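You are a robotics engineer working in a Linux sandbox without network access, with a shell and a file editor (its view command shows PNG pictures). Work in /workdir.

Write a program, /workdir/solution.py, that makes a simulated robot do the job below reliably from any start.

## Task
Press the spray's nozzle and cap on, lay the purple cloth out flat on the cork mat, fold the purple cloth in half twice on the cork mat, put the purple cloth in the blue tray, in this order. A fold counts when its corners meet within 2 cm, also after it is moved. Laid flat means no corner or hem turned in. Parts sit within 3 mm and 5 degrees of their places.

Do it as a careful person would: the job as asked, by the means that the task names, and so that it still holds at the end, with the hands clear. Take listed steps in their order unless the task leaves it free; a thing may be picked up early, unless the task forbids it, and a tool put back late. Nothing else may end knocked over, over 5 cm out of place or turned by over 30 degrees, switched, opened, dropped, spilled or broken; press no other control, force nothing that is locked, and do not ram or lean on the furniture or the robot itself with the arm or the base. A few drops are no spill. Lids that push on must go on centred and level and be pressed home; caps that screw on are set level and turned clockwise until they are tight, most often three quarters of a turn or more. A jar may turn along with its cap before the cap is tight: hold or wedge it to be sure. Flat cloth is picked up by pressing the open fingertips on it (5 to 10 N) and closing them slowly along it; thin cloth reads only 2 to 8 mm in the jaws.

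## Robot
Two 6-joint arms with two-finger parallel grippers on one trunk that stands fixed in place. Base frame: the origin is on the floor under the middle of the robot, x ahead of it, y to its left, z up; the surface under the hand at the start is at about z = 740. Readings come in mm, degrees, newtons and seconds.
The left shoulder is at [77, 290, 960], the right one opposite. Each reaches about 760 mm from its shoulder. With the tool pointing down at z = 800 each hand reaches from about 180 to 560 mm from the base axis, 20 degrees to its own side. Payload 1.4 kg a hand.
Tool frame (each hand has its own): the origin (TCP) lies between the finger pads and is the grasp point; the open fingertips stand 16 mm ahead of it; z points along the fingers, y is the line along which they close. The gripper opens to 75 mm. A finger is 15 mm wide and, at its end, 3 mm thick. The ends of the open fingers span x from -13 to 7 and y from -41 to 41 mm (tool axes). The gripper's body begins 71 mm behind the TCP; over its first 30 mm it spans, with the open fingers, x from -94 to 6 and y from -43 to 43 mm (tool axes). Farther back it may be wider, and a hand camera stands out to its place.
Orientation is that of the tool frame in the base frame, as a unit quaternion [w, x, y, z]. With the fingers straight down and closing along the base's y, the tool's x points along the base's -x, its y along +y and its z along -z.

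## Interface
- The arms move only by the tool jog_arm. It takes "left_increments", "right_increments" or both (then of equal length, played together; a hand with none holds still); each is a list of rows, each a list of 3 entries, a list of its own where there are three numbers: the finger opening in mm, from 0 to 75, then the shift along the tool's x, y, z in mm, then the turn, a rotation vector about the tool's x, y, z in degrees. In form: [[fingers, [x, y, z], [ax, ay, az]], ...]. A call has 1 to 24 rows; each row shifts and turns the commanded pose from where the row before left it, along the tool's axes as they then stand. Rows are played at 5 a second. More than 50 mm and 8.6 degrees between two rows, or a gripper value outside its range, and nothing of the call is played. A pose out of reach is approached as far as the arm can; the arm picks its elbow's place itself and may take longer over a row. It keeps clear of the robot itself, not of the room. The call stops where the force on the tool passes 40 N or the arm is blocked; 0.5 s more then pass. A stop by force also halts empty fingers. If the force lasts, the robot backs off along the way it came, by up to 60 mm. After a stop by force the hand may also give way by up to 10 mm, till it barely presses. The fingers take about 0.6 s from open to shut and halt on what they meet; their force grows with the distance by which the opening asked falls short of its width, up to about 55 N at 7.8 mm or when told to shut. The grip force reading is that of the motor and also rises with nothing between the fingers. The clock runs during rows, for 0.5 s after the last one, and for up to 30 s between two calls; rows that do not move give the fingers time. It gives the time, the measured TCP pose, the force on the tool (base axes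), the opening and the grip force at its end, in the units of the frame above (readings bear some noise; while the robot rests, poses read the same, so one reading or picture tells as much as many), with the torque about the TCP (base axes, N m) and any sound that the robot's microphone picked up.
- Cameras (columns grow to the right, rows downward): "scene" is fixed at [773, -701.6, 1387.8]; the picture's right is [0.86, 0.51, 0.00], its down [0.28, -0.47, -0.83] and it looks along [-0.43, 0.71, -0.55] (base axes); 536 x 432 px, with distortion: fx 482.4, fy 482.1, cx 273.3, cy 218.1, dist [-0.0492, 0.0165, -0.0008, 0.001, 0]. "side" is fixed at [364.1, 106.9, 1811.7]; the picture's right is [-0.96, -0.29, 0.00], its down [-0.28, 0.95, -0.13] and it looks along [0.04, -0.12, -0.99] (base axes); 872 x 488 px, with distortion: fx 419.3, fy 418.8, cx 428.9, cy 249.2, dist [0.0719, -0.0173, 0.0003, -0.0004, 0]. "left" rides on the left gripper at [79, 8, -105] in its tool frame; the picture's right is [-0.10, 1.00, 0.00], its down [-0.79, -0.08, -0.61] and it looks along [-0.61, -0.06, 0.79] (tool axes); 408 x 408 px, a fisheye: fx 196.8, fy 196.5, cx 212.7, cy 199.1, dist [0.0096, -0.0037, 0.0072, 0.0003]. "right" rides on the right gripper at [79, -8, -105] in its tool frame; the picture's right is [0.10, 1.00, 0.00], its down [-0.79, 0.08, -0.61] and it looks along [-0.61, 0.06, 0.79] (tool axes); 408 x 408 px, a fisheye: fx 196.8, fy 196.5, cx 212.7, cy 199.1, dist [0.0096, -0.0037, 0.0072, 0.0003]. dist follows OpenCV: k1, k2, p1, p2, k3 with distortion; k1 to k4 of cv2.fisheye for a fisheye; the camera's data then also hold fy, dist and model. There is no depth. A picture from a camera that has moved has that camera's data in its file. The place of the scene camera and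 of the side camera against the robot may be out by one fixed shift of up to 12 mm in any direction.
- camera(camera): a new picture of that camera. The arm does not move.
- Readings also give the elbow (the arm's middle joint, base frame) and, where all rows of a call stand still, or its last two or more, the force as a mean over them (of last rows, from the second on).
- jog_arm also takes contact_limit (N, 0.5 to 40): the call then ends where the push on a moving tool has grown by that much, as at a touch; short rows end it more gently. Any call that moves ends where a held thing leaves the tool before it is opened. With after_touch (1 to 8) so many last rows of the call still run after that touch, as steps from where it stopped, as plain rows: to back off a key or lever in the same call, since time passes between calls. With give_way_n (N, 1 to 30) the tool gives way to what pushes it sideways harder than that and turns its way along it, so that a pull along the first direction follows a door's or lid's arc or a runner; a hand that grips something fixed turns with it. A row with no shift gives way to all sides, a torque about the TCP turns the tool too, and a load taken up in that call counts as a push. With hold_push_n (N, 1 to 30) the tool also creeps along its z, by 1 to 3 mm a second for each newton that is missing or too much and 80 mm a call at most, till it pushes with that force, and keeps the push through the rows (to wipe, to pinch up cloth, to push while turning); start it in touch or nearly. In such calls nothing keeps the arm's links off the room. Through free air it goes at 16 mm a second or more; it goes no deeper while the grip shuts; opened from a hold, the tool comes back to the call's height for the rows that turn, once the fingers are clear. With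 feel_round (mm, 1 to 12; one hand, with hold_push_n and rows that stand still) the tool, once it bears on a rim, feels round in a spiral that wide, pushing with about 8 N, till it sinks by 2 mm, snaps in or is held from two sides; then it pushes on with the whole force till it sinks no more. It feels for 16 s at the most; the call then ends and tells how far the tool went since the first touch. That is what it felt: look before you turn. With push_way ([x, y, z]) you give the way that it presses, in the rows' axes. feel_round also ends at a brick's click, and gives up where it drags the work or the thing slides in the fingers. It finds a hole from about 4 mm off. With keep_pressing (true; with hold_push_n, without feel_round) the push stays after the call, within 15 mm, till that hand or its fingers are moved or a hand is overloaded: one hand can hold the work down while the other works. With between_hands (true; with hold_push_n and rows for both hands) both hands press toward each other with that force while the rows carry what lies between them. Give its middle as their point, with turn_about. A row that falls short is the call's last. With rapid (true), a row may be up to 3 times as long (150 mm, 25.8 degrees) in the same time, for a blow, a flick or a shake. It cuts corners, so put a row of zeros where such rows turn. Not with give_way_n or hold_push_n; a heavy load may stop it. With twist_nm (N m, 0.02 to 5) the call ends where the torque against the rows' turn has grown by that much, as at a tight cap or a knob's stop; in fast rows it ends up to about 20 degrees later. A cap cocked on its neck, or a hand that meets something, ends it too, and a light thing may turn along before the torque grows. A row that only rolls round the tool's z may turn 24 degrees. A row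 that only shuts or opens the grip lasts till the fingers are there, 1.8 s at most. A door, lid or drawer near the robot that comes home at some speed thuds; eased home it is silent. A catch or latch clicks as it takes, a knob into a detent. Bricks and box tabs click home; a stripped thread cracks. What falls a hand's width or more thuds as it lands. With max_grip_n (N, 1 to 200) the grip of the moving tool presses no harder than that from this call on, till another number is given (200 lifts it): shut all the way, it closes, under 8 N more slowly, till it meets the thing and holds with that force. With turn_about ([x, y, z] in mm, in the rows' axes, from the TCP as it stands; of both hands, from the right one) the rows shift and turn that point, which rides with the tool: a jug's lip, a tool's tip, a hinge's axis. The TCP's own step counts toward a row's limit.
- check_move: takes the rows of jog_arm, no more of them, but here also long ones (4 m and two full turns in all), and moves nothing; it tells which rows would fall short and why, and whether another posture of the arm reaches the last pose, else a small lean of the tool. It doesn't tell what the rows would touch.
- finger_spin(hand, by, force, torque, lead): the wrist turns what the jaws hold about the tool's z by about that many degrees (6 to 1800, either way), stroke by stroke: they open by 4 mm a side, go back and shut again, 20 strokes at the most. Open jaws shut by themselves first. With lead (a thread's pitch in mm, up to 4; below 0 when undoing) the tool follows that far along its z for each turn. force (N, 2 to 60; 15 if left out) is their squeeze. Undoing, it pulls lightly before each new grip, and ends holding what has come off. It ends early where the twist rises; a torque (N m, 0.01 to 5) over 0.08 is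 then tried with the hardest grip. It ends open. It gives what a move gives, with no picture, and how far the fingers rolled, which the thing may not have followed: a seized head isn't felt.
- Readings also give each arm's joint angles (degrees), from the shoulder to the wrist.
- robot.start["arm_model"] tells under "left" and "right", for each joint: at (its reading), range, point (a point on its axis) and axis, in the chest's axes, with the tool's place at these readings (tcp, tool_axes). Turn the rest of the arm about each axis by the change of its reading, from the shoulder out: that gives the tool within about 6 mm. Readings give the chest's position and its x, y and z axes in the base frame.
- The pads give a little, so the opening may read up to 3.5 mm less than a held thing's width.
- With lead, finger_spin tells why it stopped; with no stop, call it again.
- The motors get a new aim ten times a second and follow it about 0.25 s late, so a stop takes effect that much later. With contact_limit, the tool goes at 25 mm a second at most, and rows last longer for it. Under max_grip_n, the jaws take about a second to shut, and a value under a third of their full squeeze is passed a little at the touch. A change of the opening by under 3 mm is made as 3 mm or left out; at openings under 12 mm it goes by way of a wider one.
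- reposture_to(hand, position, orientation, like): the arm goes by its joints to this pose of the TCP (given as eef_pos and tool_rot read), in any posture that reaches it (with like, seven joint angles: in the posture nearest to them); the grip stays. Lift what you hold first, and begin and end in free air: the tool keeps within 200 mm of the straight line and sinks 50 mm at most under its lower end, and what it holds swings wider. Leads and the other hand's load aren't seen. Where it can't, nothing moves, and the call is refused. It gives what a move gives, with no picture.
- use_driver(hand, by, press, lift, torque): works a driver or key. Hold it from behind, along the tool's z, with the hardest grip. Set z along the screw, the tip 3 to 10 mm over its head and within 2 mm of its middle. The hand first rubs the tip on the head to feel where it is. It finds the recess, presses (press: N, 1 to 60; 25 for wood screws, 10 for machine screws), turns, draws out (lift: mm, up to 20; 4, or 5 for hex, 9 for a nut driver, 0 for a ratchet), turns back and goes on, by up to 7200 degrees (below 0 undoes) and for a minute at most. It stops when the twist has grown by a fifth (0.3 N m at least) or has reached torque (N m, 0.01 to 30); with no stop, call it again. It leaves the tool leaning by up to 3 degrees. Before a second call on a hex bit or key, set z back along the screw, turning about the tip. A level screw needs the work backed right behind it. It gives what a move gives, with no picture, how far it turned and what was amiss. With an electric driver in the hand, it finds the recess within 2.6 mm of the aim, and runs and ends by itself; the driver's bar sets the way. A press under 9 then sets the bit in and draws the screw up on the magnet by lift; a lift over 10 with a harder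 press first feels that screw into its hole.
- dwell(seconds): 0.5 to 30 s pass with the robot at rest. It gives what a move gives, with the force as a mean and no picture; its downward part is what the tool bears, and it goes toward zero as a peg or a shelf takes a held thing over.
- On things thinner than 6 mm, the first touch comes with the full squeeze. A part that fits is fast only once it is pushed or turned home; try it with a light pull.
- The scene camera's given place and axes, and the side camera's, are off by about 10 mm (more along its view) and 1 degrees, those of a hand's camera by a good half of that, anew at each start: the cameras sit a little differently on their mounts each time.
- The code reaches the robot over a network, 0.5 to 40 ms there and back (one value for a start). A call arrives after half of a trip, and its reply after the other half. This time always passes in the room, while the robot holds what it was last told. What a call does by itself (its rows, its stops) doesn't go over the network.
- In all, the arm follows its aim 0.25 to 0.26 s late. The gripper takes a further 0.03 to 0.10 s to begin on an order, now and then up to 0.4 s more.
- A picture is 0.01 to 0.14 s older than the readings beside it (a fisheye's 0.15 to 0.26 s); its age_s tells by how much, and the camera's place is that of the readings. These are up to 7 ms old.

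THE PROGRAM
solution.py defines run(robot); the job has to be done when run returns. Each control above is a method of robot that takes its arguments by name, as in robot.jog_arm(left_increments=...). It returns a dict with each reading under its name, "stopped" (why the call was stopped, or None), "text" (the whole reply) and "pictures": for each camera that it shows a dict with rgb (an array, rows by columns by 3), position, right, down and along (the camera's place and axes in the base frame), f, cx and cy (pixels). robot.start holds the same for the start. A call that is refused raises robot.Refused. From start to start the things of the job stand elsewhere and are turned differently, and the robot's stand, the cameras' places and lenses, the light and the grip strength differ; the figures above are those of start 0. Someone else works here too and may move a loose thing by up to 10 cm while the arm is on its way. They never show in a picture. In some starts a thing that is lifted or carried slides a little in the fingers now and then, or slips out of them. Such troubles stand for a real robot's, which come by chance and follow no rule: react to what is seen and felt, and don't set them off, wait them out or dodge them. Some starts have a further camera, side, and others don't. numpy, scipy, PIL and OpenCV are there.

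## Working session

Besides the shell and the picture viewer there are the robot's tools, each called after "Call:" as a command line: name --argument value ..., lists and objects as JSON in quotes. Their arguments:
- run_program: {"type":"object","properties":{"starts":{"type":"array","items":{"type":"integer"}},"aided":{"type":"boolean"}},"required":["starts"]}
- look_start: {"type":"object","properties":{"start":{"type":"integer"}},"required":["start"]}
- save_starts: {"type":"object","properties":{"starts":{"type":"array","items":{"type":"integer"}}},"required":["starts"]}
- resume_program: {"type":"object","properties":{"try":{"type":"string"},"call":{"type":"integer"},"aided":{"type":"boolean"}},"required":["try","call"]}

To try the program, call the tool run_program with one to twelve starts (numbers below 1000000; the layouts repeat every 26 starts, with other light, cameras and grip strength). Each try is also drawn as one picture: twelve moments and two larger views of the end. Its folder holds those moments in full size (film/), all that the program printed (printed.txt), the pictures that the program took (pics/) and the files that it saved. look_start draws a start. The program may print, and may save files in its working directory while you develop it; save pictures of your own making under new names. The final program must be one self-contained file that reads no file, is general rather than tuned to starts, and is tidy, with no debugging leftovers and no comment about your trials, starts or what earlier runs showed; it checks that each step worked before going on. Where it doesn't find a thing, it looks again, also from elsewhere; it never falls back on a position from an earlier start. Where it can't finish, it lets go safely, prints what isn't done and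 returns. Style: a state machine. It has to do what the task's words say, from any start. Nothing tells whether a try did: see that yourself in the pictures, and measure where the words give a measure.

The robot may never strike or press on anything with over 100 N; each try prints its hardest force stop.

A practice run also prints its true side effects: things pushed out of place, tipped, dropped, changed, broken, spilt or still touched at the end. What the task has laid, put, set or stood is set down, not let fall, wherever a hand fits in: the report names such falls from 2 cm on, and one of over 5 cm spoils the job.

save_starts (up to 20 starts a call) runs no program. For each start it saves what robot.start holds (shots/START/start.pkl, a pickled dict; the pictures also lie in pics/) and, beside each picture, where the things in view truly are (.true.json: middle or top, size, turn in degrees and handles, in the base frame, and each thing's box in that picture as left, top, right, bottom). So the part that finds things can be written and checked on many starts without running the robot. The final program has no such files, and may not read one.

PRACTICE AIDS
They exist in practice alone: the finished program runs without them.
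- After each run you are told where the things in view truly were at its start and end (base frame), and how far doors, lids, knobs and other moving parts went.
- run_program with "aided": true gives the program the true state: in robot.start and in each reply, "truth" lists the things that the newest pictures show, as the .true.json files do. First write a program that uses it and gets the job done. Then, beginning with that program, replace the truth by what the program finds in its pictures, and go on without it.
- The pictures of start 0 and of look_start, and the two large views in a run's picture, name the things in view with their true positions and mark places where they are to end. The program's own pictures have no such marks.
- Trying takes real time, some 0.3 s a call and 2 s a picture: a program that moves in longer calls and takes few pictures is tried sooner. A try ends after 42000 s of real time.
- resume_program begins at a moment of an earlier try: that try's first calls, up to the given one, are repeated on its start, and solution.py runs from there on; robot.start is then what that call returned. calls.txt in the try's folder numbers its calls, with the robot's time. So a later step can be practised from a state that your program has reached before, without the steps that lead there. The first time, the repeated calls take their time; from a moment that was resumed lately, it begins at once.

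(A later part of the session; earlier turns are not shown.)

```bash
cd /workdir && ls src tools && cat /tmp/fl
```

```text
src:
arm.py
arm0.py
arm_ctx20.py
calib.py
cloth.py
cloth_ctx15.py
cloth_ctx20.py
clothsee.py
dev.py
dev0.py
exp_base.py
exp_classic.py
exp_corner.py
exp_damage.py
exp_diag.py
exp_diag2.py
exp_diag3.py
exp_edge.py
exp_fold.py
exp_fold2.py
exp_fold3.py
exp_fold4.py
exp_job.py
exp_lift2.py
exp_low.py
exp_mirror.py
exp_mount.py
exp_old2.py
exp_prim.py
exp_rake.py
exp_rel.py
exp_scoop.py
exp_spray.py
exp_sq.py
exp_tow.py
exp_two.py
exp_watch.py
fold.py
fold_crease.py
fold_ctx10.py
fold_ctx15.py
fold_ctx16.py
fold_ctx18.py
fold_ctx19.py
fold_ctx20.py
fold_ctx21.py
fold_ctx22.py
fold_old.py
fold_slay.py
fold_twohand.py
job.py
job_crease.py
job_ctx10.py
job_ctx15.py
job_ctx16.py
job_ctx18.py
job_ctx19.py
job_ctx20.py
job_ctx21.py
job_ctx22.py
job_old.py
job_slay.py
kin.py
main.py
parts.py
plan.py
plan_ctx20.py
slay.py
spray.py
spray_ctx20.py
view.py

tools:
bo
bot.py
brief.sh
build.sh
calls.py
ck.py
common.py
crop.py
cu.py
cv.py
cw.py
cx.py
cy.py
dev.sh
f1.py
f2.py
f3.py
f4.py
fake.py
final.py
fit0.py
fit1.py
fit2.py
fit3.py
flat.py
force.py
hs.py
joints.py
kin0.py
last.py
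last.sh
line.py
lo.py
logs.py
m2.py
mont.py
multi.py
pic.py
py
r2.py
res.sh
rows.py
seq.py
shots.py
show.sh
smoke.py
sp.py
spreads.py
story.py
summ.py
tops.py
tv.py
tw.sh
when.py
zoom.py
NOSPRAY=1;TMAX=2000;NOREC=1;FORCE='trial';PAR['o']=dict(depth=38.,inset=14.,pics=1,over=5.)
```

```bash
cd /workdir && cat src/exp_diag3.py && wc -l src/*.py
```

```text
def slide2(rig, arm, hold, posture, o):
    way, dip, push, lead = hold.way, o.get('dip',1.6), o.get('push',20.), o.get('lead',3.)
    def pose(opening, height, ahead=0.0, d=dip):
        axes = from_rotvec(np.cross(way, UP) * np.degrees(d / max(opening, 16.0))) @ posture
        return tip_pose(hold.pin + way * (ahead - opening / 2.0) + UP * (height - (dip if d>0 else dip+d*min(opening/16.,1.)) / 2.0), axes)
    def command(goal, force):
        give = arm.kin.deflection(arm.q, arm.LINK_GIVE + arm.MOTOR_GIVE) * -force
        return goal[0] + aim - hov[0] + give[:3], from_rotvec(give[3:]) @ aim_axes @ hov[1].T @ goal[1]
    drag=o.get('drag',0.); first = hold.depth + o.get('out',10.) + drag
    hov = pose(first, 14.0)
    rig.play({arm: path(arm.aimed, hov, 15.0) + [None]}, {arm: [first]})
    for _ in range(2): settle(rig, {arm: hov})
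    aim, aim_axes = arm.aimed
    rows = [(first, height, 0.0, dip, push * share) for height, share in zip([7.0] + [2.0] * 5, (0.0, 0.0, 0.5, 1.0, 1.0, 1.0))]
    if drag:
        rows = rows[:2]+[(first, 2.0, a, 0.6, 7.0) for a in (0.,0.,.4*drag,.8*drag,1.2*drag,1.2*drag)]+[(first, 2.0, drag, dip, push*sh) for sh in (.7,1.,1.)]
    n=len(rows)
    for k, opening in enumerate(np.linspace(first, SHUT, 10+2*bool(drag))[1:]):
        share = np.interp(opening, o.get('ease',(4.0, 16.0)), (0.25, 1.0))
        d = dip*share + np.interp(opening,*o['lift']) if 'lift' in o else dip*share
        rows.append((opening, 2.0, drag + lead * min(k + 1, 3) * share + o.get('on',0.)*min(k+1,6)/6, d, push * share))
    cmds = [command(pose(*row[:4]), row[4]) for row in rows]
    cuts, text = [0] + [n,len(rows)-6,len(rows)-4,len(rows)-2] + [len(rows)], []
    for a, b in zip(cuts, cuts[1:]):
        while a<b: a+=slip_row(rig.play({arm: cmds[a:b] + [None] * (3 if b == len(rows) else 0)}, {arm: [row[0] for row in rows[a:b]]}, exact=True, max_grip_n=200.0)) or 99
        tip = tip_of(arm.pose); y = arm.axes[:, 1] * np.sign(arm.axes[:, 1] @ way)
        r, p = (tip + s * y * arm.width / 2 - hold.corner for s in (-1, 1))
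        t=''
        if o.get('pics') and MATTRUE[0] is not None: rig.look('scene'); t=at_corner(hold)
        text.append(f'w{arm.width:.0f} pin{p@way:.0f},{p@hold.side:.0f} dip{p[2]-r[2]:.1f} F{arm.force@way:.0f},{arm.force[2]:.0f} {t}')
    log('    steps',yt(posture),' | '.join(text))

def trial(self):
    rig = self.rig; o=PAR['o']
    for side, end in PAR.get('sites',(('r','l'),('r','r'))):
        arm = rig.left if side == 'l' else rig.right
        hold = Hold.on(Quad(self.seen), along(-90.0 if end == 'l' else 90.0), along(180.0), o.get('depth', 20.0), o.get('inset',18.))
        spots, postures, cost = rake_postures({arm: hold})
        if cost>1000: log('SITE unreachable'); continue
        hold.sight(self.seen.views*(end=='l') + [hover(rig, self.seen, spots, postures)[arm]],True,28. if end=='l' else 40.)
        if MATTRUE[0] is not None: rig.look('scene'); C0=tc(); (D,A),(_,LAST['B'])=LAST['prs'][::1 if end=='l' else -1]; LAST['C0']=C0; pre=ints([(C0[i]-hold.corner)@hold.way for i in (D,A)])+ints([(C0[i]-hold.corner)@hold.side for i in (D,A)])+ints([C0[i][2]-743 for i in (D,A)])
        slide2(rig, arm, hold, postures[arm], o)
        rise(rig, [arm], UP * 30.0 + hold.way * 14.0)
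        held('lifted', {arm: hold})
        if MATTRUE[0] is not None:
            (D,A),(Cc,B)=LAST['prs'][::1 if end=='l' else -1]; C1=tc(); R=rot(2,-heading(hold.way))
            log('SITE',side,end,pre,'w',arm.width,'bottom',ints(R@(C1[D]-tip_of(arm.pose))),'top',ints(R@(C1[A]-tip_of(arm.pose))),'tip',ints(R@(tip_of(arm.pose)-hold.corner)),'far moved',ints(C1[B]-C0[B]),ints(C1[Cc]-C0[Cc]))
        put_back(rig, arm, hold)
Job.trial = trial

def roll_up(rig, arm, hold, posture, o):
    way, push, dip, d = hold.way, o.get('push',11.), o.get('dip',2.2), hold.depth
    def pose(opening, lean, ahead, height):
        turn = leaning(np.eye(3), way, lean)
        return tip_pose(hold.pin + way * ahead + UP * height - turn @ way * opening / 2.0, turn @ posture)
    def command(goal, force, shove):
        give = arm.kin.deflection(arm.q, arm.LINK_GIVE + arm.MOTOR_GIVE, way * shove - UP * force)
        return goal[0] + aim - hov[0] + give[:3], from_rotvec(give[3:]) @ aim_axes @ hov[1].T @ goal[1]
    text=[]
    def play(rows):
        cmds = [command(pose(*row[:4]), *row[4:]) for row in rows]; a=0
        while a<len(rows): a+=slip_row(rig.play({arm: cmds[a:]}, {arm: [row[0] for row in rows[a:]]}, exact=True, max_grip_n=200.0)) or 99
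        tip = tip_of(arm.pose); y = arm.axes[:, 1] * np.sign(arm.axes[:, 1] @ way)
        r, p = (tip + s * y * arm.width / 2 - hold.corner for s in (-1, 1))
        t=''
        if o.get('pics') and MATTRUE[0] is not None:
            rig.look('scene'); t=at_corner(hold)+' B'+ints((tc()-LAST['C0'])[LAST['B']][:2])
        text.append(f'w{arm.width:.0f} f{r@way:.0f},{r[2]:.1f} pin{p@way:.0f},{p@hold.side:.0f},{p[2]:.1f} F{arm.force[2]:.0f} {t}')
        return r@way
    flat=lambda w: -np.degrees(dip/w); up=lambda w,h: np.degrees(np.arcsin((h-2.)/w))
    w=d-o.get('over',4.); first=d+8.; drag=o.get('drag',7.); sh=o.get('shove',2.5); e=d-20.
    hov = pose(first, flat(first), 0., 14.0)
    rig.play({arm: path(arm.aimed, hov, 15.0) + [None]}, {arm: [first]})
    for _ in range(2): settle(rig, {arm: hov})
    aim, aim_axes = arm.aimed
    play([(first,flat(first),a*drag,h,f,s*sh) for a,h,f,s in ((0,7.,0,0),(0,2.,0,0),(0,2.,5,0),(.5,2.,5,.5),(1,2.,5,1),(1,2.,push,1),(1,2.,push,1))])
    play([(x,flat(x),drag,2.,push,sh) for x in list(np.linspace(first,w,4)[1:])+[w]])
    play([(x,up(x,h),drag,2.,push,s*sh) for x,h,s in ((w,2.5,.3),(w-3,5,0),(w-3,8,0),(w-6,10.5,0),(w-6,12,0))])
    play([(x,up(x,h),drag,hp,s*push,0) for x,h,hp,s in ((w-9,12,2,1),(w-12,10,2,1),(w-15,7,2,1),(w-18,4,2,.7),(w-18,2,3,.3)])
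    play([(x,0.,drag+(x-w+18)*.8,3.,0.,0.) for x in list(np.linspace(w-18,SHUT,5)[1:])+[SHUT]*3])
    log('    steps',yt(posture),' | '.join(text))
slide2=roll_up
   191 src/arm.py
    42 src/arm0.py
   188 src/arm_ctx20.py
   223 src/calib.py
   328 src/cloth.py
   289 src/cloth_ctx15.py
   325 src/cloth_ctx20.py
   130 src/clothsee.py
   100 src/dev.py
    14 src/dev0.py
    87 src/exp_base.py
   136 src/exp_classic.py
    66 src/exp_corner.py
    27 src/exp_damage.py
    43 src/exp_diag.py
    31 src/exp_diag2.py
    83 src/exp_diag3.py
    11 src/exp_edge.py
    42 src/exp_fold.py
   104 src/exp_fold2.py
   138 src/exp_fold3.py
    31 src/exp_fold4.py
    42 src/exp_job.py
    57 src/exp_lift2.py
     7 src/exp_low.py
    25 src/exp_mirror.py
    47 src/exp_mount.py
   124 src/exp_old2.py
    27 src/exp_prim.py
    43 src/exp_rake.py
    26 src/exp_rel.py
    38 src/exp_scoop.py
     7 src/exp_spray.py
    35 src/exp_sq.py
    65 src/exp_tow.py
    16 src/exp_two.py
    21 src/exp_watch.py
   282 src/fold.py
   176 src/fold_crease.py
   228 src/fold_ctx10.py
   305 src/fold_ctx15.py
   301 src/fold_ctx16.py
   286 src/fold_ctx18.py
   297 src/fold_ctx19.py
   281 src/fold_ctx20.py
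   309 src/fold_ctx21.py
   294 src/fold_ctx22.py
   176 src/fold_old.py
   208 src/fold_slay.py
   242 src/fold_twohand.py
   326 src/job.py
   301 src/job_crease.py
   302 src/job_ctx10.py
   320 src/job_ctx15.py
   327 src/job_ctx16.py
   324 src/job_ctx18.py
   326 src/job_ctx19.py
   327 src/job_ctx20.py
   328 src/job_ctx21.py
   327 src/job_ctx22.py
   302 src/job_old.py
   302 src/job_slay.py
   138 src/kin.py
    26 src/main.py
   183 src/parts.py
   184 src/plan.py
   162 src/plan_ctx20.py
   142 src/slay.py
   262 src/spray.py
   262 src/spray_ctx20.py
    70 src/view.py
 11835 total
```

```bash
cd /workdir && cat src/fold.py
```

```text
# ---------------------------------------------------------------- folding and stowing
# For a fold, corners are taken by their edges, led over an arc and laid on the other corners.

class Hold:
    """A corner of the cloth, from which one edge runs along a way and the other to a side.

    To take it, one finger pins the cloth at a depth and an inset while the other rakes the edge that lies across the way toward it.
    The hand's yaw is chosen so that it can afterwards come back by a turn."""

    OUTSIDE = 10.0

    def __init__(self, corner, way, side, depth, inset=14.0, turn=0.0):
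        self.corner, self.way, self.side = corner, way, side
        self.depth, self.inset, self.turn = depth, inset, turn

    @classmethod
    def on(cls, quad, way, side, *place):
        """The hold at that corner of a quadrangle whose edges run nearest to a way and a side."""
        axis = np.abs(unit(quad.ways) @ way).argmax() % 2
        line = unit(quad.ways[axis] - quad.ways[axis + 2])
        way = line * np.sign(line @ way)
        side = np.cross(UP, way) * np.sign(np.cross(UP, way) @ side)
        return cls(quad.corners[(quad.corners @ (way + side)).argmin()], way, side, *place)

    @property
    def pin(self):
        return self.corner + self.way * self.depth + self.side * self.inset

    def grid(self, onward, aside):
        """Points on the mat at distances from the corner; rows run along the way."""
        return at_height(self.corner, MAT_Z + 2.0) + onward[:, None, None] * self.way + aside[None, :, None] * self.side

    def sight(self, views, sideways=True, reach=70.0):
        """Put the corner where views show it, within reach of where it was taken to be."""
        steps = np.arange(-reach, reach + 20.0)
        grid = self.grid(steps, steps)
        cloth, ground = (np.max([view.sample(kind(view.image), grid) for view in views], axis=0) for kind in (purple, bare))
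        patches = blobs(ndimage.binary_opening((cloth > 0.5) & (ground < 0.5), iterations=2), 400)
        if not patches:
            raise Failed("the cloth's corner is not to be seen")
        cells = np.argwhere(patches[0])
        tip, edges = cells[cells.sum(1).argmin()], []
        for axis in (0, 1):
            lines = np.arange(tip[1 - axis] + 6, min(tip[1 - axis] + 30, len(steps)))
            edges.append(np.median(patches[0].argmax(axis)[lines]) if len(lines) else tip[axis])
        onward, aside = (tip + edges) / 2.0 + steps[0] - 0.5
        self.corner = self.corner + onward * self.way + aside * self.side * sideways
        tag(views[-1], 'corner'); log('   corner', ints([onward, aside]), at_corner(self))


def rake_postures(holds):
    """Postures with level jaws that close along the holds' ways."""
    tilts = np.arange(-35.0, 56.0, 2.5)
    options = {arm: np.vstack([tool_axes(np.full_like(tilts, heading(hold.way) + turn), tilts) for turn in (-90.0, 90.0)])
               for arm, hold in holds.items()}
    yaws = {arm: heading(-options[arm][..., 0]) for arm in holds}
    spots = {arm: hold.pin - hold.way * hold.depth * 0.7 for arm, hold in holds.items()}
    costs = {arm: np.tile((tilts - 12.0) ** 2 / 40.0, 2) + 0.2 * np.abs(wrap(yaws[arm] - outward(arm, hold.pin)))
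             + 1000.0 * (np.abs(wrap(yaws[arm] - hold.turn + arm.kin.sign * 25.0)) > 105.0)
             + 1000.0 * (arm.rig.tray.beside(spots[arm]) < 28.0) for arm, hold in holds.items()}
    return spots, *best_postures(spots, options, costs, (0.0, 60.0))


def slide(rig, holds, postures, openings, push, clear, dip=0.0, lead=0.0):
    """Press the fingertips down from a clear height, one on each pin, and slide the other, a dip lower, through openings.

    The hand leads against the finger's friction, and presses less where the jaws are nearly shut."""
    def pose(arm, opening, height, ahead=0.0, share=1.0):
        way = holds[arm].way
        axes = from_rotvec(np.cross(way, UP) * np.degrees(share * dip / max(opening, 16.0))) @ postures[arm]
        return tip_pose(holds[arm].pin + way * (ahead - opening / 2.0) + UP * (height - dip / 2.0), axes)

    def command(arm, goal, force):
        give = arm.kin.deflection(arm.q, arm.LINK_GIVE + arm.MOTOR_GIVE) * -force
        (point, axes), (aim, aim_axes) = hovers[arm], arm.aimed
        return goal[0] + aim - point + give[:3], from_rotvec(give[3:]) @ aim_axes @ axes.T @ goal[1]

    hovers = {arm: pose(arm, openings[0], clear) for arm in holds}
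    rig.play({arm: path(arm.aimed, hovers[arm], 15.0) + [None] for arm in holds}, dict.fromkeys(holds, openings[:1]))
    for _ in range(2):
        settle(rig, hovers)
    rows = [(openings[0], height, 0.0, 1.0, 0.0) for height in np.arange(clear - 7.0, 3.0, -7.0)]
    rows += [(openings[0], 2.0, 0.0, 1.0, push * share) for share in (0.0, 0.5, 1.0, 1.0, 1.0)]
    for k, opening in enumerate(openings[1:]):
        share = np.interp(opening, (4.0, 16.0), (0.25, 1.0))
        rows.append((opening, 2.0, lead * min(k + 1, 3) * share, share, push * share))
    rows += rows[-1:] * 3
    poses, done = {arm: [command(arm, pose(arm, *row[:4]), row[4]) for row in rows] for arm in holds}, 0
    while done < len(rows):
        done += slip_row(rig.play({arm: poses[arm][done:] for arm in holds}, dict.fromkeys(holds, [row[0] for row in rows[done:]]),
                                  exact=True, max_grip_n=200.0)) or len(rows)
    log('   rake', [(arm.side[0], h.depth, yt(postures[arm]), ints(rot(2, -heading(h.way)) @ (tip_of(arm.pose) - h.pin)), arm.width, round(arm.force[2])) for arm, h in holds.items()])


def take(rig, seen, holds, layers=1):
    """Look at corners from close by, take them and lift them a little. A hand that gets nothing tries again, farther in."""
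    empty = holds
    for views in (seen.views, [], []):
        spots, postures, cost = rake_postures(empty)
        if cost > 1000.0:
            raise Failed("the cloth's corners are out of reach")
        for arm, view in hover(rig, seen, spots, postures).items():
            holds[arm].sight(views + [view], bool(views), 28.0 if views else 45.0)
        openings = np.linspace(max(hold.depth for hold in empty.values()) + Hold.OUTSIDE, SHUT, 10)
        slide(rig, empty, postures, openings, PAR['pushes'][layers - 1], 14.0, (1.3, PAR['dip2'])[layers - 1], PAR['leads'][layers - 1])
        rig.play({arm: path(arm.pose, (arm.point + UP * 14.0 + hold.way * PAR['slack'][layers - 1], arm.axes)) for arm, hold in empty.items()})
        held('taken', holds)
        empty = {arm: hold for arm, hold in holds.items() if arm not in holding(rig)}
        if not empty:
            return
        for arm, hold in empty.items():
            arm.fingers(30.0, 3)
            hold.depth += 4.0
    raise Failed("the fingers did not get the cloth")


def let_fall(rig, ways, opening, heights, sweep=0.0):
    """Open the jaws forward along ways, level them, and sweep on, so that the rear finger lays the held edges over.

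    The heights, over the mat, are that of the sweep and the least for the front finger."""
    plans = {}
    for arm, way in ways.items():
        start, first = tip_of(arm.aimed), arm.aimed[1]
        front = first[:, 1] * np.sign(first[:, 1] @ way)
        lean = -np.degrees(np.arcsin(front[2]))
        rows = [(width, 0.0, 0.0) for width in np.linspace(SHUT, opening, 5)[1:]] + [(opening, share, 0.0) for share in (0.25, 0.5, 0.75, 1.0)]
        rows += [(opening, 1.0, onward) for onward in np.linspace(0.0, sweep, 7)[1:]] * (sweep > 0.0)
        plans[arm] = []
        for width, share, onward in rows:
            turn = leaning(np.eye(3), way, -share * np.clip(lean, 0.0, 33.0))
            reach = turn @ front * width
            rear = max(start[2] + share * (MAT_Z + heights[0] - start[2]) * (sweep > 0.0), MAT_Z + heights[1] - reach[2])
            plans[arm].append(tip_pose(at_height(start, rear) + way * onward + reach / 2.0, turn @ first))
    rig.play(plans, dict.fromkeys(ways, [row[0] for row in rows]))
    rise(rig, list(ways), UP * 50.0)


def put_back(rig, arm, hold):
    """Lay a corner down where it was taken."""
    rig.play({arm: path(arm.aimed, tip_pose(hold.pin + UP * 10.0, arm.aimed[1]), 12.0)})
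    let_fall(rig, {arm: -hold.way}, 24.0, (0.0, 0.0))
    lying('put', {arm: hold})


def take_pair(rig, seen, hold):
    """Take two corners that lie on each other with the right hand. The left hand's camera shows if the lower one stays behind."""
    arm = rig.right
    for _ in range(3):
        take(rig, seen, {arm: hold}, 2)
        rise(rig, [arm], UP * 30.0 + hold.way * PAR['slack'][2])
        glide(rig, {rig.left: (hold.corner + vec(-60.0, 200.0, 190.0), tool_axes(-50.0, 15.0))})
        view, spots = rig.left.glimpse(), hold.grid(np.arange(14.0, 36.0), np.arange(6.0, 26.0))
        cloth, ground = (np.mean(view.sample(kind(view.image), spots) > 0.5) for kind in (purple, bare))
        lying('far', {arm: Hold.on(Quad(seen), -hold.way, hold.side, 0.)}, False); tag(view, 'under'); log('   under', round(float(cloth), 2), round(float(ground), 2)); held('lifted', {arm: hold})
        if arm in holding(rig) and arm.width > PAR['two'] and ground >= cloth:
            return
        put_back(rig, arm, hold)
        hold.depth += PAR['more2']
    raise Failed("the fingers did not get both layers")


def leaning(axes, way, degrees):
    """A posture leaned so that the hand's body leads along a way."""
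    return from_rotvec(np.cross(UP, way) * degrees) @ axes


def lay_on(rig, goals, tips, opening, heights, sweep):
    """Bring the fingertips exactly to points before the goals, and let the held corners fall on these."""
    settle(rig, {arm: tip_pose(tip, arm.aimed[1]) for arm, tip in tips.items()})
    lying('down', goals, False)
    let_fall(rig, {arm: -goal.way for arm, goal in goals.items()}, opening, heights, sweep)
    lying('laid', goals, False)


def fold_away(rig, holds, goals, pull):
    """Draw the cloth nearer by its held near corners, and lay these on the far ones."""
    def go(starts, ends, stages, step=16.0):
        """Stages are shares of the ways from starts to ends, heights and leans."""
        carry(rig, {arm: [starts[arm] + (ends[arm] - starts[arm]) * share + UP * height for share, height, _ in stages] for arm in holds},
              {arm: [leaning(postures[arm], -back, lean) for *_, lean in stages] for arm in holds}, step)

    def ends():
        return {arm: goal.pin + goal.way * PAR['back1'] - goal.side * PAR['out1'][arm is rig.right] for arm, goal in goals.items()}

    postures = {arm: tool_axes(heading(-arm.axes[:, 0]), 12.0) for arm in holds}
    first = {arm: at_height(tip_of(arm.pose), MAT_Z) for arm in holds}
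    back = -sum(hold.way for hold in holds.values()) / 2.0
    level = np.clip(min(point[0] for point in first.values()) - 235.0, 0.0, pull)
    starts, top = {arm: point + back * level for arm, point in first.items()}, max(22.0, np.sqrt((pull - level) * 330.0))
    go(first, starts, [(0.03, 22.0, 0.0), (0.35, 22.0, 0.0), (0.7, 22.0, 0.0), (1.0, 22.0, 0.0), (1.0, top, 0.0)], 14.0)
    for goal in goals.values():
        goal.corner = goal.corner + back * max(pull - 15.0, 0.0)
    held('pulled', holds); lying('far', goals, False)
    go(starts, ends(), [(share, max(height, top * (share < 0.45)), 0.0) for share, height in PAR['arc1'][0]])
    for arm, goal in goals.items():
        goal.sight([arm.glimpse()])
    go(starts, ends(), PAR['down1'], 10.0)
    lay_on(rig, goals, {arm: end + UP * PAR['down1'][-1][1] for arm, end in ends().items()}, *PAR['fall1'])


def fold_across(rig, hold, goal):
    """Lay the held end of the once folded cloth on its other end.

    The hand swings low and wide about the loose end of the new crease, so that the rest of the flap rolls over after it.
    A stage is the hand's bearing from there, its height, its distance against that at the start, and its turn, lean and added tilt."""
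    arm = rig.right
    start, end = at_height(tip_of(arm.pose), MAT_Z), goal.pin + goal.way * PAR['back2'] - goal.side * PAR['out2']
    first, middle = np.degrees(np.arcsin(-arm.axes[2, 0])), (start + end) / 2.0
    leans = np.arange(PAR['lean2'], -11.0, -5.0)
    last = np.array([leaning(tool_axes(heading(hold.way) + 90.0, first - 15.0), hold.way, lean) for lean in leans])
    most = leans[(strain(arm, *tip_pose(end + UP * PAR['arc2'][-1][1], last)) + np.arange(len(leans)) * 10.0).argmin()]
    log('   lean', most)
    points, postures = [], []
    for bearing, height, share, turn, lean, tilt in PAR['arc2']:
        level = np.sqrt(share ** 2 - (max(height - 14.0, 0.0) / norm(start - middle)) ** 2)
        points.append(middle + rot(2, bearing) @ (start - middle) * level + UP * height)
        postures.append(rot(2, turn) @ leaning(tool_axes(heading(hold.way) + 90.0, first + tilt), hold.way, min(lean, most)))
    carry(rig, {arm: points}, {arm: postures}, 13.0)
    both('arc', arm, hold, goal, postures[-1])
    lay_on(rig, {arm: goal}, {arm: points[-1]}, *PAR['fall2'])


def over_tray(rig, sights):
    """Views by the left hand's camera from places (x, y from the mat's middle) and yaws, one after the other."""
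    for x, y, yaw in sights:
        pose = vec(min(rig.mat.centre[0], 500.0) + x, rig.mat.centre[1] + y, 1000.0), tool_axes(yaw, 35.0)
        glide(rig, {rig.left: pose, rig.right: home(rig.right)}, {rig.left: [OPEN]})
        yield rig.left.look()


def find_tray(rig):
    """Place the tray by the left hand's camera and the fixed ones, from as many places as it takes."""
    views = [view for view in map(rig.look, rig.fixed) if view.placed]
    for view in over_tray(rig, [(0.0, 260.0, 15.0), (-60.0, 300.0, 0.0), (20.0, 150.0, 40.0)]):
        views.append(view)
        tray = Tray.find([view], rig.mat) or Tray.find(views, rig.mat)
        if tray is not None:
            return tray
    raise Failed("the tray is not to be seen")


def take_apex(rig, seen, arm):
    """Take the twice folded cloth by the corner where its creases meet. Returns the way that this corner points."""
    corner, inside, outside = Hold.on(Quad(seen), along(0.0), along(-90.0), 0.0), 24.0, 16.0
    way = -unit(corner.way + corner.side)
    apex = seen.points[(seen.points @ way).argmax()]
    _, postures, cost = rake_postures({arm: Hold(apex, -way, corner.side, inside, 0.0, 70.0)})
    if cost > 1000.0:
        raise Failed("the folded cloth is out of reach")
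    tips = {arm: apex - way * (inside - outside) / 2.0}
    hover(rig, seen, tips, postures)
    lower(rig, tips, postures, inside + outside, 26.0, 2)
    stack('before', arm)
    stroke(rig, {arm: -way * ((inside + outside) / 2.0 + PAR['lead3'])}, (inside + outside, SHUT), 8.0)
    check_grip(rig, [arm], inside + outside)
    stack('rake', arm)
    return way


def tow(rig, arm, way):
    """Draw the folded cloth by its apex over the tray's corner, and lay it down inside.

    It trails in line with its diagonal, so that no layer is pulled askew. The hand turns with it."""
    start, stages = tip_of(arm.aimed), []
    for x, y, z in PAR['track']:
        stages.append(at_height(rig.tray.centre, MAT_Z) + rig.tray.axes @ vec(min(x, 746.0 - rig.tray.centre[0]), y, z))
    track = np.array(waypoints([start, start + along(heading(way) - 50.0) * 40.0 + UP * 22.0] + stages, 5.0))
    turns = [heading(way)]
    for step in np.diff(track, axis=0):
        turns.append(turns[-1] + np.degrees(np.cross(along(turns[-1]), step)[2] / 125.0))
    yaws = np.maximum(np.array(turns) - 90.0, np.interp(rig.tray.local(track)[:, 1], *PAR['yaws']))
    tilts = np.clip((norm((track - arm.kin.base)[:, :2]) - 470.0) / 4.2, 12.0, 52.0)
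    wishes = np.array([tool_axes(yaw, tilt) @ rot(2, yaw + 90.0 - turn) for yaw, tilt, turn in zip(yaws, tilts, turns)])
    picks = np.arange(len(track))[::-8][::-1]
    log('   turns', ints(np.array(turns)[picks]), ints(yaws[picks]))
    for part in np.split(picks, np.searchsorted(rig.tray.local(track[picks])[:, 1], PAR['parts'])):
        carry(rig, {arm: track[part]}, {arm: wishes[part]}, 14.0)
        stack('tow', arm, wishes[part[-1]])
    let_fall(rig, {arm: along(90.0)}, *PAR['fall3'])
    stack('free', arm)
```

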